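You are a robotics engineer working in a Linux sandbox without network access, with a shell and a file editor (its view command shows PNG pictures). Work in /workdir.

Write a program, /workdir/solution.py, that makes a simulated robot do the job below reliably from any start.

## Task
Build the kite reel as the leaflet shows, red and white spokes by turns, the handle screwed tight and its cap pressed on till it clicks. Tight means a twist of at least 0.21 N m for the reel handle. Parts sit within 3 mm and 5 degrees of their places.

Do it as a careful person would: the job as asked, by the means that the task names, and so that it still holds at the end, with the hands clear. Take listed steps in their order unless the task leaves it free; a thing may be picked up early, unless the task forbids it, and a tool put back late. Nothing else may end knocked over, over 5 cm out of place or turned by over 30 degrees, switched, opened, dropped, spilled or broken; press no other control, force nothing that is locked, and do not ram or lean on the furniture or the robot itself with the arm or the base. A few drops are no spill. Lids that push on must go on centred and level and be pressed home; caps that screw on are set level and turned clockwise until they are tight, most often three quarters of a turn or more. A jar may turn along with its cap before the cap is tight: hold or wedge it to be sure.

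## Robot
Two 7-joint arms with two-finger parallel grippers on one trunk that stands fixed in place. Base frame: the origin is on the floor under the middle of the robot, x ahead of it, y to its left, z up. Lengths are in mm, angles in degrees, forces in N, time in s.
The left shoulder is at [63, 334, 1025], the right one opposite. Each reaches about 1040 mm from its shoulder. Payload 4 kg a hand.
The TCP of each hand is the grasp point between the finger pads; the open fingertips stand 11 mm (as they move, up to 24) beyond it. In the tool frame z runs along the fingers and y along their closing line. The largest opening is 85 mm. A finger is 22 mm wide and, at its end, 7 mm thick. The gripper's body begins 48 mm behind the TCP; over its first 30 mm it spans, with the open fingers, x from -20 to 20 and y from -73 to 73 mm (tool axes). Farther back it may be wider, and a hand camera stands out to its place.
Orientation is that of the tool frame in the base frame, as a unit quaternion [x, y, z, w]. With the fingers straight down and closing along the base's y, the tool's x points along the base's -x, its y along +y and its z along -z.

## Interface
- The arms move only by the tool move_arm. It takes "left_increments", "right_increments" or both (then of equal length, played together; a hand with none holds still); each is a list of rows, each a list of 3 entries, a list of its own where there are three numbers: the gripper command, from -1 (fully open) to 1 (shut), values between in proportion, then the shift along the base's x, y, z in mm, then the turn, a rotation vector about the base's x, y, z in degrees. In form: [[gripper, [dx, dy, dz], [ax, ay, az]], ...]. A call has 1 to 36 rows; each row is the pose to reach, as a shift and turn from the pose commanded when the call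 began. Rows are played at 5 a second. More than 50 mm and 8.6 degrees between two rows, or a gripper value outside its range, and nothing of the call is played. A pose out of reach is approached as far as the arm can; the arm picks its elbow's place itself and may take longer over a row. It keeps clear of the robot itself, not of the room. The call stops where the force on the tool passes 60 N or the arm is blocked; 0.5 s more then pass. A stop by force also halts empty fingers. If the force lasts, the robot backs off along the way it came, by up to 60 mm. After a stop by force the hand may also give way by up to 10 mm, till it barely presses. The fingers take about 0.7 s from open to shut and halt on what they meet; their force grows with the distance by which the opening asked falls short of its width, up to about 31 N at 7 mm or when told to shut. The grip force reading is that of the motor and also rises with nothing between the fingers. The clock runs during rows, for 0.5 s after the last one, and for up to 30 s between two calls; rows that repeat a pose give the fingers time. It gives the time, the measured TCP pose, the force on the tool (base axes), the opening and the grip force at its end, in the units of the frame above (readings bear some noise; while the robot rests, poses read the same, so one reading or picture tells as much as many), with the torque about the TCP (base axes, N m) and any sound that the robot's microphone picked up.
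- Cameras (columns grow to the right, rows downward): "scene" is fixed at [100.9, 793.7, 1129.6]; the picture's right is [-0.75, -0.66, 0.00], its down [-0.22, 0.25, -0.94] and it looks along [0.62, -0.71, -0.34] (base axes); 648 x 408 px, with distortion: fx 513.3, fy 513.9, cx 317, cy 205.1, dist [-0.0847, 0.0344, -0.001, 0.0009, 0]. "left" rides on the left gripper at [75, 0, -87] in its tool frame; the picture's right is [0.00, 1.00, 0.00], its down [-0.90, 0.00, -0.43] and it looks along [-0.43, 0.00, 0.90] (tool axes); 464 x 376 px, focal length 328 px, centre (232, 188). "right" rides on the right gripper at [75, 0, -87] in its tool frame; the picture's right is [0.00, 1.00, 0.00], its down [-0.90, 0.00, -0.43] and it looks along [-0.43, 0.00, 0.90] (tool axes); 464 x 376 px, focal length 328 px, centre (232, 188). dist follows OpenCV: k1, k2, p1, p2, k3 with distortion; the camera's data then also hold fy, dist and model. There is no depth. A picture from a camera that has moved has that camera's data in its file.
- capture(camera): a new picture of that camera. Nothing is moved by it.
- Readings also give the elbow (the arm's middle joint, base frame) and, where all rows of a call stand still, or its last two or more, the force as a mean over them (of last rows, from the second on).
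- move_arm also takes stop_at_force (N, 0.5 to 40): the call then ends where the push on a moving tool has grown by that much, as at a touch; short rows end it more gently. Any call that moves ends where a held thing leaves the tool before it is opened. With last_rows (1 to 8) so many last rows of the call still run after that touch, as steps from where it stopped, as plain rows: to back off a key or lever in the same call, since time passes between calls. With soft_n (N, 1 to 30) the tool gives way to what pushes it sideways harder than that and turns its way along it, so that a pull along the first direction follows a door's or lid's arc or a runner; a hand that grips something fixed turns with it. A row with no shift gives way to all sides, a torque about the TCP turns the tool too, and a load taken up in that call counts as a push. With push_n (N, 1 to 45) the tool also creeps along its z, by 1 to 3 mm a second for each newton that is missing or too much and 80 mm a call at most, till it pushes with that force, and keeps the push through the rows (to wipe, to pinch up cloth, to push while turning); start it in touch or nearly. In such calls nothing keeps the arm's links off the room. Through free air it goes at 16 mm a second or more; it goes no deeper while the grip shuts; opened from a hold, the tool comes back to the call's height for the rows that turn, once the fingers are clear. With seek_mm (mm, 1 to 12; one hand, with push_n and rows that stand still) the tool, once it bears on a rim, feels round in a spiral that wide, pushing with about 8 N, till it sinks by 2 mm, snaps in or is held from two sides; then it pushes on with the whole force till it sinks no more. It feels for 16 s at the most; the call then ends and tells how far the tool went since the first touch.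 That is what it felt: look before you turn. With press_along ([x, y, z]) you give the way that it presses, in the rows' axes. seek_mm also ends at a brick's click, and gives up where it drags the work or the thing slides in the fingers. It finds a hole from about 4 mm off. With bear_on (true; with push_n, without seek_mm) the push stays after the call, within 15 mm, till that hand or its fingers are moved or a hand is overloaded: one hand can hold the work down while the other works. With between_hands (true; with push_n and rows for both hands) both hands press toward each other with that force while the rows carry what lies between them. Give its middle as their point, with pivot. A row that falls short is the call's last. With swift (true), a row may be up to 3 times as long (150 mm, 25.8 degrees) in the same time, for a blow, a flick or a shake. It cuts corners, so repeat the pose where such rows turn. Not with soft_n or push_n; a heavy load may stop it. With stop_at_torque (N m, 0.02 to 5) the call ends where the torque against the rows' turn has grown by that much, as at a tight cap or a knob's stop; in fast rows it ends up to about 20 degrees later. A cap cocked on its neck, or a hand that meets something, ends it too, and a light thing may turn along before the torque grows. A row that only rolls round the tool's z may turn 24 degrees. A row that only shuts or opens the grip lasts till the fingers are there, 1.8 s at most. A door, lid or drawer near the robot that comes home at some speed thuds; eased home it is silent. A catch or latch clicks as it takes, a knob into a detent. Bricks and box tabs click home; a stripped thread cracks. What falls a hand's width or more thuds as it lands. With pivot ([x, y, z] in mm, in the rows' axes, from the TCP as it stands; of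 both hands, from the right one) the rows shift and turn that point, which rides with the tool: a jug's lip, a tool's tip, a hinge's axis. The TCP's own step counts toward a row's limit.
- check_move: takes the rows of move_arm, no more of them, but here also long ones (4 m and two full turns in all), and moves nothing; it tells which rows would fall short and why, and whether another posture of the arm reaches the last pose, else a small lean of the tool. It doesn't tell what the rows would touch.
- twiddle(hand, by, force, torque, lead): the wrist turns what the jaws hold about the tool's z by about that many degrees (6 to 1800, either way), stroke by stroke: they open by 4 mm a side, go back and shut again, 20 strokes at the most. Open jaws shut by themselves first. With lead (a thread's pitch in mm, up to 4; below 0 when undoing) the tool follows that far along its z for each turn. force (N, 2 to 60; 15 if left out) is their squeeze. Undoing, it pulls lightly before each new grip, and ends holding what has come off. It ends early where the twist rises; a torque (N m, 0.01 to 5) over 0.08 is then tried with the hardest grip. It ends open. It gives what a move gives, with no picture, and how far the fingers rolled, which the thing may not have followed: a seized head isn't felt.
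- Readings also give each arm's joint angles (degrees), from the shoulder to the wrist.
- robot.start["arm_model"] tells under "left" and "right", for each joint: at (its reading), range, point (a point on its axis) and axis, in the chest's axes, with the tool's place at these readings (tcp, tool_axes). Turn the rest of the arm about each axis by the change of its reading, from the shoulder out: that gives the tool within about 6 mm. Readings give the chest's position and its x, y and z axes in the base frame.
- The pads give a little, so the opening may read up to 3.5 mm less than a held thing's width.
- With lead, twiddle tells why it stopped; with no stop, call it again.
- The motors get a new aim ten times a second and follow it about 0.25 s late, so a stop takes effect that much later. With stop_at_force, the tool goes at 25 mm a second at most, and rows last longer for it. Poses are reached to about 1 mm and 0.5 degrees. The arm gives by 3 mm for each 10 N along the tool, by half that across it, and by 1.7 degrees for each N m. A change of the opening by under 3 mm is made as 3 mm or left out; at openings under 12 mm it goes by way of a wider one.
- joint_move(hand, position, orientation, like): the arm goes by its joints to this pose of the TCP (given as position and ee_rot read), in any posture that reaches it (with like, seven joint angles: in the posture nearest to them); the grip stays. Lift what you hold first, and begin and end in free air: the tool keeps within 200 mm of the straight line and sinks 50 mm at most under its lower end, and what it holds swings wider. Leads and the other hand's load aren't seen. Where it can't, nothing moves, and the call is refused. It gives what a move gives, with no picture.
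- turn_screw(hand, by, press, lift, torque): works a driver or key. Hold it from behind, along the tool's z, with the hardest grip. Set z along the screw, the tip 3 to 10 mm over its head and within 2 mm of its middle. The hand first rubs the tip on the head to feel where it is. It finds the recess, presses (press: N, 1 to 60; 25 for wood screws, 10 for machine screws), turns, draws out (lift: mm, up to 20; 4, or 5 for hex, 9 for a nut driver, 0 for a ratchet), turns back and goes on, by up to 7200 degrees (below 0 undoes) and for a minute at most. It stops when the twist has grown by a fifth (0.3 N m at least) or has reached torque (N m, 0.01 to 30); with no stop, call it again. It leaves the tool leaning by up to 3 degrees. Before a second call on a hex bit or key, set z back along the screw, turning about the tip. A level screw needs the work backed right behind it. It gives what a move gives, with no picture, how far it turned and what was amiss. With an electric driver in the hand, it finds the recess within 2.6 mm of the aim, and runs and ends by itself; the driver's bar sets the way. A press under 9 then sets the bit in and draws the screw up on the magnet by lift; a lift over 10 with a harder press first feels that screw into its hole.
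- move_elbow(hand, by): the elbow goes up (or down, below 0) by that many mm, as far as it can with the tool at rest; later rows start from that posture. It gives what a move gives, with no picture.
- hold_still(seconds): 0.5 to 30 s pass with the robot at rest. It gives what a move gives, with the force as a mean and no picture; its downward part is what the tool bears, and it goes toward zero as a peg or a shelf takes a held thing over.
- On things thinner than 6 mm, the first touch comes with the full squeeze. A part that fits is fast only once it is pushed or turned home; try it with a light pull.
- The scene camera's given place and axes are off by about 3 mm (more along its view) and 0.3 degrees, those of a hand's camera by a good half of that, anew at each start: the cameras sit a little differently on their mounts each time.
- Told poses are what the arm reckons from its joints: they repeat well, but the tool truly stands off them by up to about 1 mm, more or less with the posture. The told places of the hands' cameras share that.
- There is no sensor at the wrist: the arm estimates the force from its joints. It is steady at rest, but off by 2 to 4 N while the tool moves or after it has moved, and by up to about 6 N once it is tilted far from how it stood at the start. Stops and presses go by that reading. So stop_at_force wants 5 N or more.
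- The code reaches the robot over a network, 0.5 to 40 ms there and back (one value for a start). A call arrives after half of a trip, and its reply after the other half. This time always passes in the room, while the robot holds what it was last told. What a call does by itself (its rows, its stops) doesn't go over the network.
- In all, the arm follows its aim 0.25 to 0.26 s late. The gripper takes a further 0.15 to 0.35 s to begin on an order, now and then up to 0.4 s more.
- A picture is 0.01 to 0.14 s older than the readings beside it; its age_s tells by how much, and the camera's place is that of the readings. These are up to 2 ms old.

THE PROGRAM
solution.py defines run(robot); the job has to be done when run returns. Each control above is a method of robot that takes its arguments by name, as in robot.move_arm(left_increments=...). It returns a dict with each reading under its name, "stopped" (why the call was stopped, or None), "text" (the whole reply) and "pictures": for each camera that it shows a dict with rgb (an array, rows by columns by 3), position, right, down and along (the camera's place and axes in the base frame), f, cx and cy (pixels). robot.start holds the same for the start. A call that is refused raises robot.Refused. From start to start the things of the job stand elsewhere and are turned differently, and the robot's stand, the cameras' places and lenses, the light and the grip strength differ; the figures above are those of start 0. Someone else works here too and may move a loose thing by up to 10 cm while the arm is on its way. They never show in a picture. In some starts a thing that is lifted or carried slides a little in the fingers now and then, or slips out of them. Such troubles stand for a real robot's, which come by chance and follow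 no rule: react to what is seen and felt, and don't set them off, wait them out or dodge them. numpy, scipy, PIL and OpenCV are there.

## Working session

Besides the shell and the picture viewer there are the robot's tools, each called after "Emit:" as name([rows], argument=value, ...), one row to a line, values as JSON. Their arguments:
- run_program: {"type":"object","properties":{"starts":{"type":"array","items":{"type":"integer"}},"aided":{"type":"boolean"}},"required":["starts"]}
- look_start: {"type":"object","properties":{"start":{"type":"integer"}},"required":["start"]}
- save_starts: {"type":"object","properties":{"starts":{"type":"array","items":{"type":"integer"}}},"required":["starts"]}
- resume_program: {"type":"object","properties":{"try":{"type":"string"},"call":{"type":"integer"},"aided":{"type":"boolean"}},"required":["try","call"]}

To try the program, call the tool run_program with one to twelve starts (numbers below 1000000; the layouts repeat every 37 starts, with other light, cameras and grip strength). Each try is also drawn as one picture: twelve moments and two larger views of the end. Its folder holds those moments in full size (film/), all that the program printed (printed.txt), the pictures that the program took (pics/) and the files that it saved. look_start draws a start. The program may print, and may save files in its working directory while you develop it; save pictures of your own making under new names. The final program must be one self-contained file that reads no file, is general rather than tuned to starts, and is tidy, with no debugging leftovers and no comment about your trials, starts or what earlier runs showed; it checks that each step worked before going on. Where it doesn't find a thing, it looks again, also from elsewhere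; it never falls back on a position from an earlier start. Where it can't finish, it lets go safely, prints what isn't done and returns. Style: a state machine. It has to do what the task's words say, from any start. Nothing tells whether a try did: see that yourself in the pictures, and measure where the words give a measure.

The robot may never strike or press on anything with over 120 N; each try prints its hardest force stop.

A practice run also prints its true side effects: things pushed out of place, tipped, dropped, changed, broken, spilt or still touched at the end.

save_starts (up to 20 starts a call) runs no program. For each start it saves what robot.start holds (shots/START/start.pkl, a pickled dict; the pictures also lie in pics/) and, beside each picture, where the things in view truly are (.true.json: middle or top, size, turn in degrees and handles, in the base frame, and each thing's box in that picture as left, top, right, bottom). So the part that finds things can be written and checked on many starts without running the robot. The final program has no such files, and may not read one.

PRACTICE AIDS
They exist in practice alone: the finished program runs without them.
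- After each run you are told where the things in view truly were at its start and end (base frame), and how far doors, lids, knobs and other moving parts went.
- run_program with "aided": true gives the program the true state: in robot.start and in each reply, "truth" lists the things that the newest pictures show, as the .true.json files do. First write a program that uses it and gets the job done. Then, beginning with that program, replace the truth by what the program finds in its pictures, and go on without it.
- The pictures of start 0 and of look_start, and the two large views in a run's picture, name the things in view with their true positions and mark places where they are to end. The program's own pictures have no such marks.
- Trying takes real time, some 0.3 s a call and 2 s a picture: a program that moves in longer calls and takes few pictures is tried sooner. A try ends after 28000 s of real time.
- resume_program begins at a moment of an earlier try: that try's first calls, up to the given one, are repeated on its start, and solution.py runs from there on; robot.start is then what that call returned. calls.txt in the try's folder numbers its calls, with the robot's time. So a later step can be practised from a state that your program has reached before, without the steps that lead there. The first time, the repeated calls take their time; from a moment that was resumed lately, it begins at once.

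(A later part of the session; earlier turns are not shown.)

```bash
cd /workdir; cat src/p2.py src/p3.py
```

```text
# ---------------------------------------------------------------- pictures

def lookup(image, pixels):
    """The image's values at these (column, row) places, which come as a 2-D array."""
    pixels = pixels.astype(np.float32)
    return cv2.remap(image, pixels[..., 0], pixels[..., 1], cv2.INTER_LINEAR,
                     borderMode=cv2.BORDER_REPLICATE)


class View:
    """A picture from a hand's camera, with where the camera and the fingers stood."""

    RAY_STEPS = np.concatenate([np.geomspace(0.8, 20, 12), np.arange(25, 170, 5.0)])

    def __init__(self, picture, side, tool, gap, mount_error):
        axes = np.array([picture[key] for key in ('right', 'down', 'along')], float).T
        self.told = Pose(picture['position'], Rotation.from_matrix(axes).as_matrix())
        self.camera = self.told * mount_error
        self.side, self.tool, self.gap = side, tool, gap
        self.focal = picture['f']
        self.centre = np.array([picture['cx'], picture['cy']]) - 0.5
        self.rgb = cv2.GaussianBlur(np.asarray(picture['rgb'], np.float32), (0, 0), 0.8)
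        self.limit = np.array(self.rgb.shape[1::-1]) - 1
        light = cv2.GaussianBlur(self.rgb.mean(2), (0, 0), 3)[..., None] + 25
        self.slopes = [cv2.Sobel(self.rgb, cv2.CV_32F, dx, 1 - dx) / (8 * light) for dx in (1, 0)]

    def project(self, points, camera=None):
        local = (camera or self.camera).into(points)
        return self.centre + self.focal * local[..., :2] / np.maximum(local[..., 2:], 1.0)

    def scale(self, point):
        """Millimetres per pixel at this point."""
        return max(self.camera.into(point)[2], 30.0) / self.focal

    def frames(self, pixels, margin=3):
        return ((pixels > margin) & (pixels < self.limit - margin)).all(-1)

    def past_fingers(self, points):
        """Which points lie in the picture and are not hidden by the fingers."""
        seen = self.frames(self.project(points))
        start, run = self.tool.into(points), (self.camera.p - points) @ self.tool.R
        for (low, high), side in itertools.product(hand_boxes(self.gap)[:5], (1, -1)):
            mirror = np.array([1, side, 1])
            ends = (np.array([low, high])[:, None] - start * mirror) / (run * mirror + 1e-9)
            seen &= np.maximum(ends.min(0).max(1), 0.0) > np.minimum(ends.max(0).min(1), 1.0)
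        return seen

    def past_things(self, points, things):
        """Which points are not hidden by these things."""
        seen = np.ones(len(points), bool)
        towards = unit(self.camera.p - points)
        for thing in things:
            offset = thing.middle - points
            aside = (offset ** 2).sum(1) - (offset * towards).sum(1) ** 2
            near = seen & (aside < thing.shape.size ** 2)
            if near.any():
                rays = points[near, None] + towards[near, None] * self.RAY_STEPS[:, None]
                seen[near] = ~thing.shape.contains(thing.pose.into(rays)).any(1)
        return seen

    def sees(self, points, things):
        seen = self.past_fingers(points)
        seen[seen] = self.past_things(points[seen], things)
        return seen

    def outline(self, thing, others=(), spacing=4.0, holes=True, whole=False):
        """The thing's visible edges (whole: all that it does not hide itself): points in its
        own frame, normals in the picture, and the edges' numbers."""
        points, tangents, edges = thing.shape.outline(
            thing.pose.into(self.camera.p), spacing * self.scale(thing.middle), holes)
        screens = [thing] + [other for other in others if other is not thing]
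        seen = (self.past_things if whole else self.sees)(thing.pose.out(points), screens)
        points, tangents = points[seen], tangents[seen]
        along = unit(self.project(thing.pose.out(points + 0.1 * tangents))
                     - self.project(thing.pose.out(points)))
        return points, along[:, ::-1] * [1, -1], edges[seen]

    def edge_peaks(self, pixels, normals, reach):
        """Offsets along each normal, and the strength of the edge that peaks at each."""
        steps = np.arange(-reach - 0.5, reach + 0.6, 0.5)
        track = pixels[:, None] + steps[:, None] * normals[:, None]
        by_column, by_row = (lookup(slope, track) for slope in self.slopes)
        nx, ny = normals[:, 0, None, None], normals[:, 1, None, None]
        across = np.linalg.norm(by_column * nx + by_row * ny, axis=-1)
        along = np.linalg.norm(by_column * ny - by_row * nx, axis=-1)
        smooth = cv2.GaussianBlur(across, (5, 1), 1.0)
        before, here, after = smooth[:, :-2], smooth[:, 1:-1], smooth[:, 2:]
        peak = (here > before) & (here >= after)
        offsets = steps[1:-1] + peak * 0.25 * (after - before) / np.maximum(
            2 * here - before - after, 1e-9)
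        return offsets, peak * edge_strength(across, along)[:, 1:-1]

    def open_pixels(self):
        """Which pixels show something other than the fingers."""
        columns, rows = np.meshgrid(np.arange(self.limit[0] + 1), np.arange(self.limit[1] + 1))
        rays = (np.stack([columns, rows], -1)[::2, ::2] - self.centre) / self.focal
        far = self.camera.out(300 * np.dstack([rays, np.ones(rays.shape[:2])]))
        seen = self.past_fingers(far.reshape(-1, 3)).reshape(rays.shape[:2])
        return seen[rows // 2, columns // 2]

    def edge_maps(self, slack):
        """For each of eight directions, the strongest edge within slack pixels of each pixel."""
        maps = []
        for angle in np.arange(8) * np.pi / 8:
            across, along = (np.linalg.norm(self.slopes[0] * np.cos(a) + self.slopes[1] * np.sin(a),
                                            axis=-1) for a in (angle, angle + np.pi / 2))
            maps.append(self.widen(edge_strength(across, along), slack, 0.3))
        return np.array(maps)

    def widen(self, image, slack, unseen):
        image = cv2.dilate(image.astype(np.float32), np.ones((2 * slack + 1,) * 2, np.uint8))
        return np.where(self.open_pixels, image, np.float32(unseen))

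    def cells(self, points):
        """Row and column of the pixel nearest to each point."""
        pixels = np.clip(self.project(points) + 0.5, 0, self.limit).astype(int)
        return pixels[..., 1], pixels[..., 0]


def likeness(rgb, paint):
    """From 0 to 1: how well these colours go with the paint."""
    def above(value, low, high):
        return np.clip((value - low) / (high - low), 0, 1)

    logs = np.log(rgb + 8)
    red, yellow, light = logs[..., 0] - logs[..., 1], logs[..., 1] - logs[..., 2], rgb.mean(-1)
    grey = above(np.abs(red), 0.35, 0.15) * above(np.abs(yellow), 0.42, 0.25)
    warm = above(red, -0.05, 0.05) * above(yellow, 0.1, 0.25)
    if paint == 'blue':
        return above(yellow, 0.0, -0.15)
    if paint == 'red':
        return above(red - np.maximum(yellow, 0), 0.05, 0.3) * above(red, 0.25, 0.4)
    if paint == 'white':
        return np.maximum(grey, 0.4 * warm) * above(light, 15, 40)
    if paint == 'steel':
        return np.maximum(grey, 0.3)
    if paint == 'seal':
        return grey * above(light, 190, 150)
    if paint == 'dark':
        return above(light, 110, 60)
    if paint == 'brass':
        return np.maximum.reduce([warm * above(yellow - red, 0.4, 0.7), above(light, 185, 210),
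                                  0.3 * warm])
    if paint == 'brown':
        return above(red, 0.3, 0.48) * above(red - yellow, 0.5, 0.25) * above(light, 140, 105)
    return warm * above(red - yellow, 0.4, 0.1) * above(light, 12, 30)


def edge_strength(across, along):
    """From 0 to 1: how surely these slopes across and along a line show an edge on it."""
    slope = np.maximum(across - 1.5 * along, 0) ** 2
    return slope / (slope + 0.04 ** 2)


def fit_edges(views, things, others, place, spread, reach=4.0, holes=True):
    """The parameters x that lay the things' outlines on the edges in the views. place(x, view)
    gives the things' motion and the camera's pose; spread is how far x may stray from 0."""
    spread = np.asarray(spread, float)
    x = np.zeros(len(spread))
    for width in (reach / 2, max(reach / 4, 1.0), 0.7):
        slopes, offsets, strengths = [], [], []
        for view in views:
            motion, camera = place(x, view)
            models = [Thing(thing.shape, motion * thing.pose) for thing in things]
            outlines = [view.outline(model, [*models, *others], holes=holes) for model in models]
            points = np.concatenate([thing.pose.out(outline[0])
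                                     for thing, outline in zip(things, outlines)])
            normals = np.concatenate([outline[1] for outline in outlines])
            if len(points) < 8:
                continue
            pixels = view.project(motion.out(points), camera)
            nudged = [place(x + 0.01 * step, view) for step in np.eye(len(x))]
            slopes.append(np.stack([((view.project(m.out(points), c) - pixels) * normals).sum(1)
                                    for m, c in nudged], 1) / 0.01)
            offset, strength = view.edge_peaks(pixels, normals, reach)
            offsets.append(offset)
            strengths.append(strength)
        if not slopes:
            break
        slopes, offsets, strengths = map(np.concatenate, (slopes, offsets, strengths))
        step = np.zeros(len(x))
        for _ in range(8):
            misses = offsets - (slopes @ step)[:, None]
            votes = strengths * np.exp(-0.5 * (misses / width) ** 2)
            votes /= votes.sum(1, keepdims=True) + 0.3
            weighted = slopes.T * votes.sum(1) / 2
            step = np.linalg.solve(weighted @ slopes + np.diag(spread ** -2),
                                   slopes.T @ (votes * offsets).sum(1) / 2 - x / spread ** 2)
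        x += step
    return x


def nudge(x, about):
    """The motion that turns by x[3:] about a point and shifts by x[:3]."""
    return Pose([0, 0, 0]).turned(turn(x[3:6]), about).moved(x[:3])


def fit_motion(views, things, others, spread, reach=4.0, holes=True):
    """The small motion of the things, all together, that fits the views best."""
    def place(x, view):
        return nudge(x, things[0].middle), view.camera

    return nudge(fit_edges(views, things, others, place, spread, reach, holes), things[0].middle)


def fit_pose(views, thing, others, spread, reach=4.0, holes=True):
    return fit_motion(views, [thing], others, spread, reach, holes) * thing.pose


def judge(views, thing, others):
    """From 0 to 1: how well the views bear out that the thing is where it is said to be."""
    shape = thing.shape
    edges, cores, colours = [np.zeros(12)], [np.zeros(4)], {}
    for view in views:
        points, normals, _ = view.outline(thing, others, holes=False)
        if len(points) == 0:
            continue
        edges.append(view.edge_peaks(view.project(thing.pose.out(points)), normals, 1.5)[1].max(1))
        cores.append(edges[-1][np.hypot(points[:, 0], points[:, 1]) < 25])
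        towards = unit(thing.pose.into(view.camera.p) - shape.skin)
        seen = (shape.skin_normals * towards).sum(1) > 0.35
        seen[seen] = view.sees(thing.skin[seen], [thing, *others])
        for paint in set(shape.skin_paints[seen]):
            cells = view.cells(thing.skin[seen & (shape.skin_paints == paint)])
            colours.setdefault(paint, []).extend(likeness(view.rgb[cells], paint))
    if not colours:
        return 0.0
    colour = np.average([np.log(np.mean(c) + 0.1) for c in colours.values()],
                        weights=[min(len(c), 30) for c in colours.values()])
    edge = 0.7 * np.concatenate(edges).mean() + 0.3 * np.concatenate(cores).mean()
    return float(edge * np.exp(colour))


def sweep(view, shape, attitudes, step, level, middle=None, radius=np.inf):
    """Scores and poses of the places in the view that look most like the shape resting on this
    level in one of these attitudes."""
    middle = view.camera.p if middle is None else middle
    span = np.arange(-min(radius, 330), min(radius, 330), step)
    grid = np.stack(np.meshgrid(middle[0] + span, middle[1] + span, [level]), -1).reshape(-1, 3)
    grid = grid[view.open_pixels[view.cells(grid + UP * 10)]
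                | view.open_pixels[view.cells(grid + UP * shape.height)]]
    if len(grid) == 0:
        return []
    slack = max(1, int(0.5 * step / view.scale(grid.mean(0)) + 0.3))
    edge_maps = view.edge_maps(slack)
    paint_maps = {paint: view.widen(likeness(view.rgb, paint), slack, 0.45)
                  for paint in set(shape.skin_paints)}
    found = []
    for attitude in attitudes:
        rest = resting_pose(shape, attitude, np.zeros(3))
        skin = rest.out(shape.skin)
        upper = (shape.skin_normals @ attitude[2] > 0.7) & (skin[:, 2] > 3)
        places, colour = grid, np.ones(len(grid))
        for paint in sorted(set(shape.skin_paints[upper])):
            points = skin[upper & (shape.skin_paints == paint)]
            points = points[np.linspace(0, len(points) - 1, 7).astype(int)]
            match = paint_maps[paint][view.cells(places[:, None] + points)].mean(1)
            keep = match > 0.48
            places, colour = places[keep], (colour * match)[keep]
        tiles = np.floor(places[:, :2] / 70) @ [1, 1000]
        for tile in np.unique(tiles):
            inside = places[tiles == tile]
            model = Thing(shape, rest.moved(inside.mean(0)))
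            points, normals, _ = view.outline(model, spacing=5.0, holes=False, whole=True)
            directions = np.round(np.arctan2(normals[:, 1], normals[:, 0]) * 8 / np.pi).astype(int)
            cells = view.cells(inside[:, None] + rest.out(points))
            scores = edge_maps[(directions % 8, *cells)].mean(1) * colour[tiles == tile] ** 0.5
            for _ in range(2):
                best = inside[scores.argmax()]
                found.append((scores.max(), rest.moved(best)))
                scores = scores * (np.linalg.norm(inside - best, axis=1) > 20)
    return found


def resting_pose(shape, attitude, spot):
    """The shape in this attitude with its middle above the spot and its lowest point at it."""
    upright = attitude[2, 2]
    lowest = (shape.corners[:, 1] * upright
              - shape.corners[:, 0] * np.sqrt(max(1 - upright ** 2, 0))).min()
    return Pose(spot - attitude @ shape.middle * [1, 1, 0] - UP * lowest, attitude)


def fit_spin(views, disc, others, filled=()):
    """The disc's pose, turned so that its holes, and the spokes in the filled ones, lie on
    those in the views. Of turns that fit equally well it takes the least."""
    radii, heights = np.array([SHOULDER if hole in filled else disc.shape.holes
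                               for hole in range(6)]).T
    spins = np.arange(-180, 180, 1.0) if filled else np.arange(-30, 30, 1.0)
    centres = ring(SPOKE_CIRCLE, heights, np.radians(spins[:, None] + np.arange(0, 360, 60)))
    points = disc.pose.out(centres[:, :, None] + ring(radii[:, None], 0.0, np.arange(10) * np.pi / 5))
    scores = -0.01 * np.minimum(np.abs(spins), 3)
    for view in views:
        pixels = view.project(points)
        normals = unit(pixels - view.project(disc.pose.out(centres))[:, :, None])
        strengths = view.edge_peaks(pixels.reshape(-1, 2), normals.reshape(-1, 2), 1.5)[1].max(1)
        strengths[~view.sees(points.reshape(-1, 3), others)] = 0.15
        scores += strengths.reshape(len(spins), -1).mean(1)
    return disc.pose * Pose([0, 0, 0], turn([0, 0, spins[scores.argmax()]]))


# ---------------------------------------------------------------- what is where

class Fault(Exception):
    """A step went wrong in a way that another try may mend."""


def level_attitude(R):
    """The attitude nearest to R that has its axis straight up or straight down."""
    return turn_onto(R[:, 2], UP * np.sign(R[2, 2])) @ R


def lying_attitude(yaw):
    return turn([0, 0, yaw]) @ turn([0, 90, 0])


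class Bench:
    """The parts, and the board and the table that they lie on."""

    SURE = 0.42
    LIKELY = 0.3
    BOARD_HALF = np.array([170, 430])
    BOARD_THICKNESS = 9.0
    RACK_MIDDLE, RACK_HALF, RACK_HEIGHT = np.array([-35, 255]), np.array([20, 144]), 10.0

    def __init__(self):
        shapes = [BASE, DISC, *[RED_SPOKE] * 3, *[WHITE_SPOKE] * 3,
                  BEARING, CAP, HANDLE, HUB, COLLAR]
        self.things = [Thing(shape) for shape in shapes]
        self.base, self.disc = self.things[:2]
        self.board_top = 744.0
        self.board = None

    def one(self, shape):
        return next(thing for thing in self.things if thing.shape is shape)

    def known(self, *but):
        return [thing for thing in self.things if thing.pose is not None and thing not in but]

    def fitted(self):
        return [thing for thing in self.things if thing.seat is not None]

    def obstacles(self, *but):
        """Points on all known parts but these, and on the rack's edge."""
        return np.concatenate([thing.skin for thing in self.known(*but)] + [self.rack_edge])

    @property
    def rack_edge(self):
        along = np.linspace(-1, 1, 60)
        outline = [(side, step) for side in (-1, 1) for step in along]
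        outline += [(step, side) for side in (-1, 1) for step in along[::6]]
        points = self.board.out(np.pad(self.RACK_MIDDLE + self.RACK_HALF * outline, ((0, 0), (0, 1))))
        return points * [1, 1, 0] + UP * (self.board_top + self.RACK_HEIGHT - 1)

    def set_reel(self, pose):
        self.base.pose = Pose(pose.p, turn(UP * bearing_of(pose.R[:, 0])))
        for thing in self.fitted():
            thing.pose = self.base.pose * thing.seat

    def beyond_board(self, points):
        """How far the points lie outside the board's outline; below 0 inside."""
        return (np.abs(self.board.into(points)[..., :2]) - self.BOARD_HALF).max(-1)

    def beyond_rack(self, points):
        local = self.board.into(points)[..., :2]
        return (np.abs(local - self.RACK_MIDDLE) - self.RACK_HALF).max(-1)

    def ground(self, points):
        """The height of the table, the board or the rack under the points."""
        return (self.board_top - self.BOARD_THICKNESS * (self.beyond_board(points) > 3)
                + self.RACK_HEIGHT * (self.beyond_rack(points) < 0))

    def place_board(self):
        """Takes the board's place from the spokes in its rack, and its height from the base."""
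        spokes = np.array([thing.pose.p for thing in self.known()
                           if thing.shape in SPOKES and thing.lean < 15])
        if len(spokes) < 3 or self.base.pose is None:
            raise Fault('the rack of spokes or the disc with the axle was not found')
        slope = np.polyfit(spokes[:, 1], spokes[:, 0], 1)[0]
        ends = spokes[[spokes[:, 1].argmin(), spokes[:, 1].argmax()]]
        rack = Pose(ends.mean(0), turn([0, 0, -np.degrees(np.arctan(slope))]))
        self.board = rack * Pose([*-self.RACK_MIDDLE, 0])
        if abs(self.base.pose.p[2] - self.board_top) > 7:
            self.board_top = self.base.pose.p[2]

    def settle(self, thing):
        """Sets a thing that rests level, or nearly so, exactly on what bears it."""
        shape, pose = thing.shape, thing.pose
        levels = [self.board_top - self.BOARD_THICKNESS, self.board_top]
        beyond = self.beyond_board(thing.middle)
        if abs(beyond) > shape.radius + 4 or shape in (BASE, DISC):
            levels = [levels[int(beyond < 0)]]
        if abs(thing.lean - 90) < 5:
            attitude = turn_onto(pose.axis, pose.axis * [1, 1, 0]) @ pose.R
        elif min(thing.lean, 180 - thing.lean) < (5 if shape.height > 30 else 11):
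            attitude = level_attitude(pose.R)
        else:
            return
        rests = [resting_pose(shape, attitude, np.array([*thing.middle[:2], level]))
                 for level in levels]
        misses = [abs(rest.out(shape.middle)[2] - thing.middle[2]) for rest in rests]
        if min(misses) < 6:
            thing.pose = rests[int(np.argmin(misses))]

    def refine(self, thing, pose, views, first):
        """The score and pose of the best fit to the views, starting from a pose seen in one."""
        shape, others = thing.shape, self.known(thing)
        model = Thing(shape, pose)
        lying = abs(model.lean - 90) < 45
        lean = 8.0 if lying else 0.3 if shape.holes else 2.0
        model.pose = fit_pose([first], model, others, [4, 4, 1, lean, lean, lean], 5, False)
        ray = unit(first.camera.p - model.middle)
        starts = [(model.pose.moved(ray * rise / ray[2]), lean) for rise in (3, -6)]
        if self.board is not None and abs(self.beyond_board(model.middle)) < shape.size + 5:
            local = self.board.into(model.middle)[:2]
            side = int((np.abs(local) - self.BOARD_HALF).argmax())
            edge = np.cross(UP, self.board.R[:, side] * np.sign(local[side]))
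            if not shape.holes and (lying or shape.height < 30):
                slope = turn(edge * (12 if lying else 22))
                starts.append((model.pose.turned(slope, model.middle), 6.0))
        fits = []
        for model.pose, lean in starts:
            model.pose = fit_pose(views, model, others, [4, 4, 3, lean, lean, lean], 5, False)
            if not any(model.overlaps(other) for other in others if other.seat is None):
                fits.append((judge(views, model, others), model.pose))
        return max(fits, key=lambda fit: fit[0], default=(0.0, pose))

    def attitudes(self, shape, usual):
        """The attitudes in which a part usually rests, or those of one that has fallen."""
        if shape.holes:
            return [np.eye(3)] if usual else []
        if usual != (shape is HANDLE):
            return [np.eye(3)]
        period = 180 if shape.two_way else 360
        step = 7.5 if shape.height > 30 else 15
        lying = [lying_attitude(yaw) for yaw in np.arange(0, period, step)]
        return lying + [OVER] * (shape is CAP)

    def find(self, things, views, usual=True, sure=SURE):
        """Looks for these things, all of one shape, in the views and notes those it finds."""
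        shape = things[0].shape
        attitudes = self.attitudes(shape, usual)
        step = 4.0 if len(attitudes) > 1 else 2.0
        places = [(self.board_top - 3, None, np.inf)]
        if self.board is not None and self.base.pose is not None and shape is not BASE:
            places.append((self.deck.pose.p[2] + self.deck.shape.holes[1], self.deck.middle, 85))
        hits = sorted(((score, pose, view) for view in views for place in places
                       for score, pose in sweep(view, shape, attitudes, step, *place)),
                      key=lambda hit: -hit[0])
        tried, fits = [], []
        for _, pose, view in hits:
            model = Thing(shape, pose)
            if any(model.overlaps(other) for other in self.known(*things) + tried):
                continue
            tried.append(model)
            same_hand = [other for other in views if other.side == view.side]
            fits.append((*self.refine(things[0], pose, same_hand, view), same_hand))
            if len(tried) > len(things) + 3:
                break
        missing = list(things)
        for score, pose, same_hand in sorted(fits, key=lambda fit: -fit[0]):
            model = Thing(shape, pose)
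            taken = any(model.overlaps(thing) for thing in things if thing not in missing)
            if missing and score > sure and not taken:
                thing = missing.pop(0)
                thing.pose, thing.views = pose, same_hand
                if shape.holes:
                    thing.pose = fit_spin(same_hand, thing, self.known(thing))
                if self.board is not None:
                    self.settle(thing)
        return not missing

    def find_discs(self, views):
        """The two discs look alike: each is the one whose middle fits it better."""
        for thing, rival in ((self.base, DISC), (self.disc, BASE)):
            if thing.pose is None and self.find([thing], views):
                swapped = thing.pose.moved(UP * (thing.shape.holes[1] - rival.holes[1]))
                if judge(thing.views, Thing(rival, swapped), []) > judge(thing.views, thing, []):
                    thing.pose = None

    def follow(self, thing, view, reach=8.0):
        """Updates a loose thing from a new view; tells whether it is about where it was."""
        others = self.known(thing)
        model = Thing(thing.shape, thing.pose)
        level = min(model.lean, 180 - model.lean) < 1
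        lean, spin = (0.1, 1.0) if level else (2.0, 8.0)
        for span in (reach, 3.0):
            model.pose = fit_pose([view], model, others, [5, 5, 0.3, lean, lean, spin], span)
        if judge([view], model, others) < self.LIKELY:
            return False
        stayed = flat_distance(model.middle, thing.middle) < 5
        thing.views = [old for old in thing.views if stayed and old.side == view.side][-3:] + [view]
        if not level and len(thing.views) > 1:
            model.pose = fit_pose(thing.views, model, others, [2, 2, 2, 4, 4, 4], 3.0)
            self.settle(model)
            model.pose = fit_pose([view], model, others, [2, 2, 0.1, 0.1, 0.1, 2], 3.0)
        thing.pose = model.pose
        return True

    @property
    def deck(self):
        """The reel's upper disc."""
        return self.disc if self.disc.seat else self.base

    def follow_reel(self, view, reach=8.0):
        """Updates the reel from a new view; tells whether it is about where it was."""
        before, deck = self.base.pose, self.deck
        reel = [self.base, *self.fitted()]
        loose = self.known(*reel)
        level = [0.05, 0.05]
        self.set_reel(fit_motion([view], [deck], self.known(deck), [6, 6, 0.5, *level, 0.1], reach,
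                                 holes=False) * before)
        filled = [round(bearing_of(thing.seat.p) / 60) % 6 for thing in self.fitted()
                  if thing.seat.p[:2].any() and deck is self.base]
        centred = [thing for thing in self.fitted() if thing is not deck and not thing.seat.p[:2].any()]
        spun = fit_spin([view], deck, loose + centred, filled)
        self.set_reel(spun * deck.pose.inverse() * self.base.pose)
        self.set_reel(fit_motion([view], reel, loose, [2, 2, 0.7, *level, 1.5], 3.0) * self.base.pose)
        if judge([view], deck, self.known(deck)) < self.SURE:
            self.set_reel(before)
            return False
        return True

    def search_reel(self, view, radius):
        """Looks for the reel within this radius of where it was; tells whether it was found."""
        deck, before = self.deck, self.base.pose
        hits = sweep(view, deck.shape, [np.eye(3)], 2.5, deck.pose.p[2], deck.middle, radius)
        rival = None if self.disc.seat or self.disc.pose is None else self.disc.middle
        shifts = [(pose.p - deck.pose.p) * [1, 1, 0]
                  for _, pose in sorted(hits, key=lambda hit: -hit[0])
                  if rival is None or flat_distance(pose.p, rival) > 40]
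        for shift in shifts[:3]:
            self.set_reel(before.moved(shift))
            if self.follow_reel(view):
                return True
        self.set_reel(before)
        return False

    def free_spots(self, thing, radius):
        """Places on the board, and how much room a thing of this radius has at each."""
        xs, ys = (np.arange(-half + 32, half - 31, 12.0) for half in self.BOARD_HALF)
        spots = self.board.out(np.stack(np.meshgrid(xs, ys, [0]), -1).reshape(-1, 3))
        spots[:, 2] = self.board_top
        room = self.beyond_rack(spots)
        for other in self.known(thing):
            if other.middle[2] - other.shape.size < self.board_top + 100:
                apart = np.linalg.norm(spots[:, None, :2] - other.skin[::3, :2], axis=-1)
                room = np.minimum(room, apart.min(1))
        return spots, room - radius
```

```bash
cd /workdir; cat src/p4.py
```

```text
# ---------------------------------------------------------------- the arms

class Arm:
    """One arm with its hand, its camera and what it holds."""

    UPPER_ARM, FOREARM, HAND = 421.0, 314.0, 310.0
    OPEN = 85.3

    def __init__(self, robot, side):
        self.robot, self.side = robot, side
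        start = robot.start
        chest = Pose(start['chest position'], np.array(start['chest axes']).T)
        self.shoulder = chest.out(start['arm_model'][side]['point'][1])
        self.senses = np.where(np.arange(7) % 2, 1, 1 if side == 'left' else -1)
        self.mount_error = Pose([0, 0, 0])
        self.command = -1.0
        self.load = self.hold = None
        self.heard_click = False
        self.note(start)

    def note(self, reply):
        def reading(name):
            return np.array(reply[f'{self.side}_{name}'], float)

        self.pose = Pose(reading('position'), Rotation.from_quat(reading('ee_rot')).as_matrix())
        self.gap, self.joints = float(reading('finger_gap')), reading('joint angles') * self.senses
        self.force, self.torque = reading('ft_force'), reading('wrist_torque')
        self.stopped = reply['stopped'] or ''
        self.heard_click |= bool(re.search('heard:.*(snap|click)', reply['text']))
        if self.load is not None:
            thing = self.load
            thing.pose = self.pose * self.hold
            if 'left the tool' in self.stopped or self.gap < thing.shape.width / 2:
                self.load = None
                thing.lose()
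                raise Fault(f'the {thing.shape.name} slipped out of the {self.side} hand')

    def take(self, thing):
        self.load, self.hold = thing, self.pose.inverse() * thing.pose

    def azimuth(self, point):
        return bearing_of(point - self.shoulder)

    def posture(self, pose):
        """Joint angles for the pose with the elbow up, and the strain that it takes: 0 when
        it is easy, infinite when it is out of reach or needs a straight or flipped wrist."""
        wrist = pose.p - self.HAND * pose.axis - self.shoulder
        span = np.linalg.norm(wrist)
        a, b, c = self.UPPER_ARM, self.FOREARM, np.clip(span, 200, 734)
        pitch = angle_between(UP, wrist) - np.degrees(np.arccos((a * a + c * c - b * b) / (2 * a * c)))
        elbow = 180 - np.degrees(np.arccos((a * a + b * b - c * c) / (2 * a * b)))
        forearm = turn([0, 0, bearing_of(wrist)]) @ turn([0, pitch + elbow, 0])
        hand = forearm.T @ pose.R @ turn([0, 0, 180])
        swivel, bend = bearing_of(hand[:, 2]), angle_between(hand[:, 2], UP)
        roll = bearing_of((turn([0, -bend, 0]) @ turn([0, 0, -swivel]) @ hand)[:, 0])
        joints = np.array([-bearing_of(wrist), pitch, 0, elbow, swivel, bend, roll])
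        across = -np.sign(self.shoulder[1]) * pose.p[1]
        if not (255 < span < 727 and 10 < bend < 110 and abs(swivel) < 120 and abs(roll) < 158
                and across < 260):
            return joints, np.inf
        return joints, (0.15 * max(span - 680, 0) + 0.02 * abs(roll) + 0.1 * max(abs(roll) - 110, 0)
                        + 0.02 * abs(swivel) + 0.1 * max(abs(swivel) - 85, 0)
                        + 0.2 * max(30 - bend, 0))

    def strain(self, *poses):
        return max(self.posture(pose)[1] for pose in poses)

    def route(self, goal, step):
        """Poses in a straight line to the goal; the wrist rolls the way that its range allows."""
        start = self.pose
        roll = turn_of(start.R.T @ turn_onto(goal.axis, start.axis) @ goal.R)[2]
        if angle_between(start.axis, goal.axis) > 45 or abs(roll) > 45:
            roll = self.posture(goal)[0][6] - self.joints[6]
        swing = turn_of(goal.R @ turn([0, 0, -roll]) @ start.R.T)

        def attitude(share):
            return turn(swing * share) @ start.R @ turn([0, 0, roll * share])

        pace = max(np.linalg.norm(turn_of(attitude(s + 0.01) @ attitude(s).T)) for s in (0, 0.5, 1))
        count = int(max(np.linalg.norm(goal.p - start.p) / step, pace * 100 / 7.5)) + 1
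        return [Pose(start.p + (goal.p - start.p) * share, attitude(share))
                for share in np.arange(1, count + 1) / count]

    def rows(self, poses):
        return [[self.command, (pose.p - self.pose.p).tolist(),
                 turn_of(pose.R @ self.pose.R.T).tolist()] for pose in poses]

    def send(self, rows, **options):
        self.note(self.robot.move_arm(**{f'{self.side}_increments': rows}, **options))

    def reaches(self, poses):
        rows = self.rows(poses[::-1][::len(poses) // 30 + 1][::-1])
        return 'short' not in self.robot.check_move(**{f'{self.side}_increments': rows})['text']

    def play(self, poses):
        """Goes through the poses, which are a row apart, in free air."""
        calls = np.array_split(np.arange(len(poses)), len(poses) // 22 + 1)
        for call in calls:
            rows = self.rows([poses[i] for i in call])
            self.send(rows + rows[-1:])
            self.check_arrival(poses[call[-1]])

    def check_arrival(self, goal):
        if (self.stopped or np.linalg.norm(self.pose.p - goal.p) > 8
                or np.linalg.norm(turn_of(self.pose.R @ goal.R.T)) > 5):
            raise Fault(f'the {self.side} arm did not get to {goal.p.round()} {self.stopped}')

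    def go(self, goal, step=40.0):
        self.play(self.route(goal, step))

    def swing_to(self, goal):
        """Goes to the goal by the joints, into the posture with the elbow up."""
        self.note(self.robot.joint_move(
            hand=self.side, position=goal.p.tolist(),
            orientation=Rotation.from_matrix(goal.R).as_quat().tolist(),
            like=(self.posture(goal)[0] * self.senses).tolist()))
        self.check_arrival(goal)

    def aim(self, goal, within=0.35):
        """Corrects what a move has missed sideways."""
        for _ in range(4):
            if (flat_distance(self.pose.p, goal.p) < within and abs(self.pose.p[2] - goal.p[2]) < 2
                    and np.linalg.norm(turn_of(self.pose.R @ goal.R.T)) < within):
                break
            self.go(goal, 10.0)

    def feel_to(self, goal, force=10.0, step=5.0):
        """Moves to the goal, but stops at a touch. Tells whether it touched."""
        poses = self.route(goal, step)
        for call in np.array_split(np.arange(len(poses)), len(poses) // 36 + 1):
            self.send(self.rows([poses[i] for i in call]), stop_at_force=force)
            if self.stopped:
                return True
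        self.check_arrival(goal)
        return False

    def rise(self, height):
        """Goes straight up, also out of a touch."""
        steps = np.linspace(0, height, int(height / 15) + 2)[1:]
        self.send([[self.command, [0, 0, z], [0, 0, 0]] for z in [*steps.tolist(), height]])

    def stay(self, count=2, **options):
        self.send([[self.command, [0, 0, 0], [0, 0, 0]]] * count, **options)

    def open_to(self, gap):
        self.load = None
        self.command = 1 - 2 * min(gap, self.OPEN) / self.OPEN
        self.stay()

    def shut(self):
        self.command = 1.0
        self.stay()

    def roll(self, angle, sink=0.0):
        """Rolls the hand about its own axis; above 0 is clockwise when it points down."""
        count = int(abs(angle) / 22) + 1
        self.send([[self.command, [0, 0, -sink * share], (self.pose.axis * angle * share).tolist()]
                   for share in np.arange(1, count + 1) / count])

    def look(self):
        picture = self.robot.capture(camera=self.side)['pictures'][self.side]
        return View(picture, self.side, self.pose, self.gap, self.mount_error)

    def fit_hold(self, view, thing):
        """Shift and turn of the thing (tool frame) between the pads that fit the view best."""
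        def place(x, _):
            return view.tool * nudge(x, UP * 12) * view.tool.inverse(), view.camera

        x = fit_edges([view], [thing], [], place, [3, 0.5, 3, 0.5, 5, 1], 9.0)
        closer = Thing(thing.shape, place(x, view)[0] * thing.pose)
        return x + fit_edges([view], [closer], [], place, [1, 0.3, 1, 0.3, 2, 1], 3.0)

    def measure_hold(self, view):
        """Updates how the load sits in the fingers, if it has slid."""
        thing = self.load
        x = self.fit_hold(view, thing)
        slid = Thing(thing.shape, self.pose * nudge(x, UP * 12) * self.hold)
        shift = np.linalg.norm(view.project(slid.skin) - view.project(thing.skin), axis=1).mean()
        if shift > 2.0 and judge([view], slid, []) > 1.1 * judge([view], thing, []):
            thing.pose = slid.pose
            self.take(thing)


# ---------------------------------------------------------------- planning

class Planner:
    """Chooses grips and ways that are in reach and clear of the parts."""

    def __init__(self, bench):
        self.bench = bench

    def headroom(self, tool, gap):
        """How far the fingertips, and the rest of the hand, are above the ground."""
        boxes = hand_boxes(gap)
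        corners = np.array([[np.where(pick, high, low) * [1, side, 1] for side in (1, -1)
                             for pick in itertools.product((0, 1), repeat=3)]
                            for low, high in boxes])
        corners = tool.out(corners)
        above = (corners[..., 2] - self.bench.ground(corners)).min(1)
        return above[0], above[1:].min()

    def room(self, tool, gap, obstacles):
        """How far the hand is from the nearest obstacle."""
        near = obstacles[np.linalg.norm(obstacles - tool.p + 130 * tool.axis, axis=1) < 230]
        return box_distances(tool.into(near), hand_boxes(gap)).min(initial=50.0)

    def grip_on(self, shape, pose, yaw, tilt, gap):
        """The hand's pose in the part's frame, as deep as the ground lets it go, or None."""
        axes = tool_axes(yaw, tilt)
        floor = shape.holes[1] if shape.holes else -np.inf
        for depth in np.arange(shape.grip_depth, finger_length(shape.width) - 0.9, 0.5):
            grip = Pose(UP * shape.grip_height - depth * axes[:, 2], axes)
            tips = grip.out([[x, 0, finger_length(shape.width)] for x in (-11, 11)])
            room = [self.headroom(pose * grip, opening) for opening in (shape.width, gap)]
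            if min(room[0][1], room[1][1]) < -5:
                break
            if tips[:, 2].min() > floor + 1 and (np.min(room, 0) > [0.9, 4]).all():
                return grip
        return None

    def picks(self, arm, thing, tilt):
        """(cost, the thing's pose, grip, opening) for each way to take it with this tilt."""
        shape, obstacles = thing.shape, self.bench.obstacles(thing)
        lying = abs(thing.lean - 90) < 45
        poses = [thing.pose]
        if shape.two_way:
            poses.append(thing.pose * Pose(UP * shape.height, OVER))
        for pose in poses:
            first = bearing_of(pose.R.T @ (-UP if lying else self.bench.board.R[:, 0]))
            for yaw, spare in itertools.product(first + np.arange(0, 360, 180 if lying else 15),
                                                (24, 13)):
                gap = shape.width + spare
                tool = pose * Pose(UP * shape.grip_height, tool_axes(yaw, tilt))
                if tool.axis[2] > -0.65 or arm.strain(tool) == np.inf:
                    continue
                middle = self.grip_on(shape, pose, yaw, tilt, gap)
                for shift, back in () if middle is None else ((0, 0), (4, 0), (-4, 0), (0, 3), (0, 6)):
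                    grip = middle * Pose([shift, 0, -back])
                    tool, depth = pose * grip, grip.into(UP * shape.grip_height)[2]
                    if depth > finger_length(shape.width) - 0.8:
                        break
                    room = self.room(tool, gap, obstacles)
                    cost = (arm.strain(tool, tool.moved(UP * 70)) - min(room, 14) - spare / 4
                            + 1.5 * depth + 0.6 * abs(shift))
                    if room > 3 and cost < np.inf and self.headroom(tool, gap)[0] > 0.8:
                        yield cost, pose, grip, gap
                    if room > 8:
                        break

    def placing(self, arm, thing, hold, goal, spins, lift):
        """(cost, pose of the hand) for the best of these spins with which a thing that is held
        this way is brought to the goal from above."""
        obstacles, gap = self.bench.obstacles(thing), thing.shape.width + 12
        best = (np.inf, None)
        for spin in spins:
            tool = goal * Pose([0, 0, 0], turn([0, 0, spin])) * hold.inverse()
            strain = arm.strain(tool, tool.moved(UP * lift))
            if strain - 14 >= best[0]:
                continue
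            tips, body = self.headroom(tool, gap)
            room = min(self.room(tool, gap, obstacles), body)
            if tips > -2 and room > -1 and strain - min(room, 14) < best[0]:
                best = (strain - min(room, 14), tool)
        return best

    def plan(self, arm, thing, tilts, goals, spins, lift):
        """The cheapest (pose of the thing, grip, opening, goal) for taking the thing to one of
        the goals, which come with costs of their own; None if there is no way."""
        best = (np.inf, None)
        for tilt in tilts:
            ways = sorted(self.picks(arm, thing, tilt), key=lambda way: way[0])
            for (cost, pose, grip, gap), (extra, goal) in itertools.product(ways[:2], goals):
                cost += extra + 0.3 * abs(tilt - tilts[0])
                if cost - 14 < best[0]:
                    cost += self.placing(arm, thing, grip.inverse(), goal, spins, lift)[0]
                    if cost < best[0]:
                        best = (cost, (pose, grip, gap, goal))
        return best[1]

    def is_clear(self, arm, tool, obstacles):
        margin = 22.0 if arm.load is None else 6.0 if arm.load.shape is BASE else 12.0
        if min(*self.headroom(tool, arm.gap), self.room(tool, arm.gap, obstacles)) < margin:
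            return False
        if arm.load is None:
            return True
        load = Thing(arm.load.shape, tool * arm.hold)
        skin = load.skin
        return min(load.distances(obstacles).min(),
                   (skin[:, 2] - self.bench.ground(skin)).min()) > margin

    def way(self, arm, goal):
        """Poses, a row apart, that lead over everything to the goal or to a clear place above
        it: first up, then across, then down."""
        obstacles = self.bench.obstacles(arm.load)
        line = [arm.pose] + arm.route(goal, 20.0)
        heights = []
        for pose in line:
            lift = 0.0
            while lift < 300 and not self.is_clear(arm, pose.moved(UP * lift), obstacles):
                lift += 8.0
            heights.append(pose.p[2] + lift)
        padded = np.pad(heights, 1, 'edge')
        tops = np.max([padded[:-2], padded[1:-1], padded[2:]], 0)
        tops = np.minimum(np.maximum.accumulate(tops), np.maximum.accumulate(tops[::-1])[::-1])
        for i in range(1, len(tops)):
            tops[i] = max(tops[i], tops[i - 1] - 32)
            tops[-1 - i] = max(tops[-1 - i], tops[-i] - 32)
        across = [Pose([*pose.p[:2], top], pose.R) for pose, top in zip(line, tops)]
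        up, down = tops[0] - arm.pose.p[2], heights[-1] - tops[-1]
        return ([arm.pose.moved(UP * z) for z in np.linspace(0, up, int(up / 20) + 2)[1:-1]] + across
                + [across[-1].moved(UP * z) for z in np.linspace(0, down, int(-down / 20) + 2)[1:]])
```

```bash
cd /workdir; sed -n 1,370p src/p5.py
```

```text
# ---------------------------------------------------------------- the job

AXLE_TIP = 137.0
SEATS = {HUB: 15.0, DISC: 80.0, BEARING: 103.0, COLLAR: 112.0, HANDLE: 124.0, CAP: 214.0}
THREAD_LENGTH = 6.0
TIGHT = 0.21
ANY_SPIN = np.arange(0, 360, 15)
HOLE_SPINS = np.arange(0, 360, 60)
UPRIGHT_TILTS = (0, 12, -12, 25, -25)
RAISING_TILTS = (-62, -50, -40, 50, 62)


class Job:
    """The state machine. A state does its step, checks it and names the next state."""

    TRIES = 9

    def __init__(self, robot):
        self.robot = robot
        self.bench = Bench()
        self.planner = Planner(self.bench)
        self.left, self.right = Arm(robot, 'left'), Arm(robot, 'right')
        self.reel_lost = False
        self.state = 'survey'
        self.steps = {
            'survey': self.survey,
            'disc with axle': self.bring_base,
            'hub': self.fit_hub,
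            **{f'red spoke {n + 1}': functools.partial(self.fit_spoke, RED_SPOKE, 2 * n)
               for n in range(3)},
            **{f'white spoke {n + 1}': functools.partial(self.fit_spoke, WHITE_SPOKE, 2 * n + 1)
               for n in range(3)},
            'drilled disc': lambda: self.fit_on_axle(DISC),
            'ball bearing': lambda: self.fit_on_axle(BEARING, drop=2.0),
            'brass collar': lambda: self.fit_on_axle(COLLAR),
            'handle set on': self.set_handle_on,
            'handle run down': self.run_handle_down,
            'handle tight': self.tighten_handle,
            'cap set on': self.set_cap_on,
            'cap pressed home': self.press_cap}

    def run(self):
        states = list(self.steps)
        faults = dict.fromkeys(states, 0)
        while self.state != 'done' and faults[self.state] < self.TRIES:
            try:
                if faults[self.state]:
                    self.recover()
                following = self.steps[self.state]()
                self.state = following or (states + ['done'])[states.index(self.state) + 1]
            except (Fault, self.robot.Refused) as fault:
                print(f'{self.state}: {fault}')
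                faults[self.state] += 1
        if self.state == 'done':
            print('the kite reel is built')
        else:
            print('not done:', ', '.join(states[states.index(self.state):]))
        self.finish()

    def recover(self):
        """After a fault: an empty hand opens and rises clear of whatever is near it."""
        for arm in (self.right, self.left):
            height = arm.pose.p[2] - self.bench.board_top
            if arm.load is None and height < 270:
                if arm.command > 0 and arm.gap > 3:
                    arm.open_to(arm.gap + 14)
                rise = max(135 - height, 20)
                arm.rise(rise if arm.strain(arm.pose.moved(UP * rise)) < np.inf else 20)
        if self.reel_lost:
            self.find_reel()

    def finish(self):
        """Puts down whatever is still held and takes the hands clear."""
        for arm in (self.left, self.right):
            for step in (self.set_aside, self.park):
                try:
                    step(arm)
                except (Fault, self.robot.Refused) as fault:
                    print(f'clearing the {arm.side} hand: {fault}')

    # ---- moving about

    def other(self, arm):
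        return self.right if arm is self.left else self.left

    def parking(self, arm):
        return Pose(arm.shoulder + [380, np.sign(arm.shoulder[1]) * 170, 10], tool_axes(0))

    def park(self, arm):
        if self.bench.board is not None and flat_distance(arm.pose.p, self.parking(arm).p) > 20:
            self.travel(arm, self.parking(arm), alone=False)

    def travel(self, arm, goal, alone=True):
        """Takes the hand over everything to the goal, or as low above it as is clear."""
        if alone and abs(goal.p[1] - self.other(arm).pose.p[1]) < 400:
            self.park(self.other(arm))
        poses = self.planner.way(arm, goal)
        turning = np.linalg.norm(turn_of(goal.R @ arm.pose.R.T)) > 60
        if not (turning or abs(arm.joints[4]) > 80) or arm.reaches(poses):
            arm.play(poses)
            return
        arm.go(self.airy(arm, arm.pose, arm.pose.R), 20.0)
        arm.swing_to(self.airy(arm, goal, goal.R))
        arm.play(self.planner.way(arm, goal))

    def airy(self, arm, pose, R):
        """A pose in reach, high above the parts, over or short of the given one."""
        high = Pose([*pose.p[:2], self.bench.board_top + 290], R)
        inward = -heading(arm.azimuth(pose.p))
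        options = [high.moved(inward * back) for back in (0, 40, 80, 120)]
        return next((option for option in options if arm.strain(option) < np.inf), options[-1])

    def view_of(self, arm, point, yaw, tilt, distance):
        """The hand's pose from which its camera has the point a little above the middle."""
        axes = tool_axes(yaw, tilt)
        return Pose(point - axes @ np.array([75 - 0.33 * distance, 0, distance - 87]), axes)

    def look_from_two_sides(self, point, arm=None):
        arms = [arm] if arm else sorted((self.left, self.right),
                                        key=lambda arm: flat_distance(arm.shoulder, point))
        for arm in arms:
            facing = arm.azimuth(point)
            for tilt in (20, 35):
                poses = [self.view_of(arm, point, facing, tilt, 250).turned(
                    turn(heading(facing) * swing), point) for swing in (-22, 22)]
                if arm.strain(*poses) < np.inf and arm.load is None:
                    self.travel(arm, poses[0])
                    arm.open_to(arm.OPEN)
                    views = [arm.look()]
                    self.travel(arm, poses[1])
                    return views + [arm.look()]
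        return []

    def look_over_table(self, shift=(0, 0)):
        views = []
        for arm, ys in ((self.right, (-420, -230, -40)), (self.left, (160, 360, 560))):
            if arm.load is not None:
                continue
            poses = [Pose([565 + shift[0], y + shift[1], self.bench.board_top + 276], tool_axes(0, 25))
                     for y in ys]
            poses = [pose for pose in poses if arm.strain(pose) < np.inf]
            if self.bench.board is None:
                arm.swing_to(poses[0])
            else:
                self.travel(arm, poses[0])
            arm.open_to(arm.OPEN)
            for pose in poses:
                arm.go(pose)
                views.append(arm.look())
            arm.go(self.parking(arm))
        return views

    # ---- finding things

    def survey(self):
        bench, views = self.bench, []
        bench.board = None
        for arm in (self.left, self.right):
            arm.swing_to(self.parking(arm))
        for shift in ((0, 0), (90, 95)):
            views += self.look_over_table(shift)
            bench.find_discs(views)
            for shape in SPOKES:
                bench.find([thing for thing in bench.things if thing.shape is shape], views)
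            if len(bench.known()) >= 8:
                break
        bench.place_board()
        for thing in bench.known():
            bench.settle(thing)
        for shape in (BEARING, CAP, HANDLE, HUB, COLLAR):
            things = [bench.one(shape)]
            bench.find(things, views) or bench.find(things, views, usual=False)
        for disc in (bench.base, bench.disc):
            self.locate(disc)
        for arm in (self.right, self.left):
            self.calibrate(arm, min(bench.base, bench.disc,
                                    key=lambda disc: flat_distance(disc.middle, arm.shoulder)))
        for view in views:
            view.camera = view.told * getattr(self, view.side).mount_error
        for thing in bench.known(bench.base, bench.disc):
            thing.pose = fit_pose(thing.views, thing, bench.known(thing), [4, 4, 1, 0.3, 0.3, 1], 5)
        bench.place_board()
        for thing in bench.known():
            bench.settle(thing)

    def calibrate(self, arm, disc):
        """Finds how the camera sits on the hand, from views of a disc with the wrist rolled."""
        facing = arm.azimuth(disc.middle)
        options = [tool_axes(facing, tilt) for tilt in (0, 10, 20, 30)]
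        options = [Pose(disc.pose.p - 225 * axes[:, 2], axes) for axes in options]
        above = min(options, key=lambda pose: arm.strain(pose) + 0.1 * angle_between(pose.axis, -UP))
        self.travel(arm, above * Pose([0, 0, 0], turn([0, 0, -100])))
        views = [arm.look()]
        for _ in range(2):
            arm.roll(100)
            arm.stay()
            views.append(arm.look())
        others = self.bench.known(disc)

        def place(x, view):
            return nudge(x[6:], disc.pose.p), view.told * Pose(x[:3], turn(x[3:6]))

        spread = [3, 3, 3, 0.3, 0.3, 0.2, 5, 5, 0.1, 0.1, 0.1, 2]
        x = fit_edges(views, [disc], others, place, spread, 9.0)
        mount_error = Pose(x[:3], turn(x[3:6]))
        model = Thing(disc.shape, nudge(x[6:], disc.pose.p) * disc.pose)
        for view in views:
            view.camera = view.told * mount_error
        if min(judge([view], model, others) for view in views) < self.bench.SURE:
            disc.lose()
            raise Fault(f'the {disc.shape.name} was not where it had been seen')
        arm.mount_error, disc.pose = mount_error, model.pose

    def spot(self, thing, views):
        if thing.shape.holes:
            self.bench.find_discs(views)
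        elif not self.bench.find([thing], views):
            self.bench.find([thing], views, usual=False)
        return thing.pose is not None

    def locate(self, thing):
        """Makes sure that a loose thing's place is known: looks near where it was last seen,
        then all over the table."""
        if thing.pose is not None:
            return
        if thing.last_seen is not None:
            near = np.array([*thing.last_seen[:2], self.bench.board_top + 20])
            if self.spot(thing, self.look_from_two_sides(near)):
                return
        for shift in ((0, 0), (90, 95), (110, -60)):
            if self.spot(thing, self.look_over_table(shift)):
                return
        raise Fault(f'the {thing.shape.name} was not found')

    def study(self, thing):
        """Measures height and slope of a thing that does not simply stand on the board."""
        bench = self.bench
        inside = bench.beyond_board(thing.middle) < -min(thing.shape.size + 5, 40)
        if inside and thing.lean < 5 and abs(thing.pose.p[2] - bench.board_top) < 3:
            return
        views = self.look_from_two_sides(thing.middle)
        if views:
            score, pose = bench.refine(thing, thing.pose, views, views[0])
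            if score < bench.SURE:
                thing.lose()
                if not self.spot(thing, views):
                    raise Fault(f'the {thing.shape.name} was not where it had been seen')
            else:
                thing.pose, thing.views = pose, views
                bench.settle(thing)

    def watch_reel(self, view):
        """Updates the reel's place from the view; it is a fault if that has changed much."""
        if not self.bench.follow_reel(view):
            self.reel_lost = not self.bench.search_reel(view, 130)
            raise Fault('the reel is not to be seen' if self.reel_lost else 'the reel has been moved')

    def find_reel(self):
        """Looks for the reel from both sides of where it was, then all over the table."""
        near = self.bench.base.middle
        for look in (lambda: self.look_from_two_sides(near), self.look_over_table):
            if any(self.bench.search_reel(view, 250) for view in look()):
                self.reel_lost = False
                return
        raise Fault('the reel was not found')

    def look_at_reel(self, arm, above=0.0):
        """Looks at the reel from over its top, or as near to that as the arm reaches."""
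        bench = self.bench
        top = max(thing.skin[:, 2].max() for thing in [bench.base, *bench.fitted()])
        over = np.array([*bench.base.pose.p[:2], max(top, bench.board_top + above) + 50])
        facing = arm.azimuth(over)
        poses = [Pose(over - back * heading(facing), tool_axes(facing, tilt))
                 for back, tilt in ((25, 8), (40, 16), (70, 28), (120, 45), (170, 58))]
        self.travel(arm, next((pose for pose in poses if arm.strain(pose) < 5), poses[-1]))
        return arm.look()

    # ---- taking and putting

    def pick(self, arm, thing, pose, grip, gap):
        """Takes the thing, which is looked at again from above and between the fingers."""
        bench, shape = self.bench, thing.shape
        thing.pose = pose
        if arm.gap < gap - 2 or arm.gap > gap + 4:
            arm.open_to(gap)
        self.travel(arm, (pose * grip).moved(UP * 30))
        view = arm.look()
        if not bench.follow(thing, view):
            thing.lose()
            self.spot(thing, [view])
            raise Fault(f'the {shape.name} was not where it had been seen')
        if flat_distance(thing.pose.p, pose.p) > 9:
            raise Fault(f'the {shape.name} has moved')
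        grasp = thing.pose * grip
        arm.go(Pose([*grasp.p[:2], arm.pose.p[2]], grasp.R))
        if arm.feel_to(grasp, force=9.0):
            if arm.pose.p[2] > grasp.p[2] + 2:
                raise Fault(f'the fingers met something above the {shape.name}')
            arm.rise(2.5)
        view = arm.look()
        found = bench.follow(thing, view, reach=6.0)
        miss = arm.pose.into((thing.pose * grip).p)
        if not found or abs(miss[0]) > 3.5 or abs(miss[1]) > 5:
            thing.lose()
            raise Fault(f'the {shape.name} is not between the fingers')
        if np.abs(miss[:2]).max() > 1.2:
            arm.go(Pose([*(thing.pose * grip).p[:2], arm.pose.p[2]], arm.pose.R))
        arm.shut()
        if abs(arm.gap - shape.width) > 3:
            thing.lose()
            raise Fault(f'the fingers did not close on the {shape.name}')
        hold = arm.pose.inverse() * thing.pose
        held_at = hold.out(UP * shape.grip_height)
        hold = hold.turned(turn_onto(hold.axis, hold.axis * [1, 0, 1]), held_at)
        thing.pose = arm.pose * hold.moved(held_at * [0, -1, 0])
        arm.take(thing)
        arm.heard_click = False

    def let_go(self, arm):
        arm.open_to(arm.load.shape.width + 14)

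    def hand_pose(self, arm, goal, spins, lift):
        tool = self.planner.placing(arm, arm.load, arm.hold, goal, spins, lift)[1]
        if tool is None:
            raise Fault(f'no way to bring the {arm.load.shape.name} to its place')
        return tool

    def put_down(self, arm, goal, spins=ANY_SPIN):
        thing = arm.load
        self.travel(arm, self.hand_pose(arm, goal, spins, 30))
        arm.measure_hold(arm.look())
        tool = self.hand_pose(arm, goal, spins, 30)
        self.travel(arm, tool)
        if not arm.feel_to(tool.moved(UP * 4)):
            arm.feel_to(tool.moved(UP * -9), force=7.0, step=1.5)
        miss = arm.pose.p[2] - tool.p[2]
        if miss > 10:
            raise Fault(f'the {thing.shape.name} met something on its way down')
        self.let_go(arm)
        thing.pose, thing.views = Pose([*thing.pose.p[:2], goal.p[2]], thing.pose.R), []
        self.bench.settle(thing)

    def set_aside(self, arm):
        """Puts the load down on a free place, upright if it can stand."""
        thing = arm.load
        if thing is None:
            return
        attitudes = [np.eye(3)] * (thing.shape not in SPOKES)
        attitudes += [lying_attitude(yaw) for yaw in range(0, 360, 60)]
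        for attitude in attitudes:
            for _, goal in self.free_goals(thing, attitude):
                if self.planner.placing(arm, thing, arm.hold, goal, ANY_SPIN, 30)[1] is not None:
                    self.put_down(arm, goal)
                    return
        raise Fault(f'no place to put the {thing.shape.name} down')

    def free_goals(self, thing, attitude, reach=610.0, near=None):
        """A few (cost, pose) of free places for the thing, well in reach of the left hand."""
        shape = thing.shape
        lying = abs(attitude[2, 2]) < 0.5
        spots, room = self.bench.free_spots(thing, shape.size if lying else shape.radius)
        near = thing.middle if near is None else near
        wanted = 15 if shape.holes else 55
        far = np.linalg.norm(spots[:, :2] - self.left.shoulder[:2], axis=1) - reach
        costs = (0.6 * np.maximum(wanted - room, 0) + 0.25 * np.maximum(far, 0)
                 + 0.03 * np.linalg.norm(spots[:, :2] - near[:2], axis=1))
        costs[(room < 6) | (far > 75)] = np.inf
        goals = []
```

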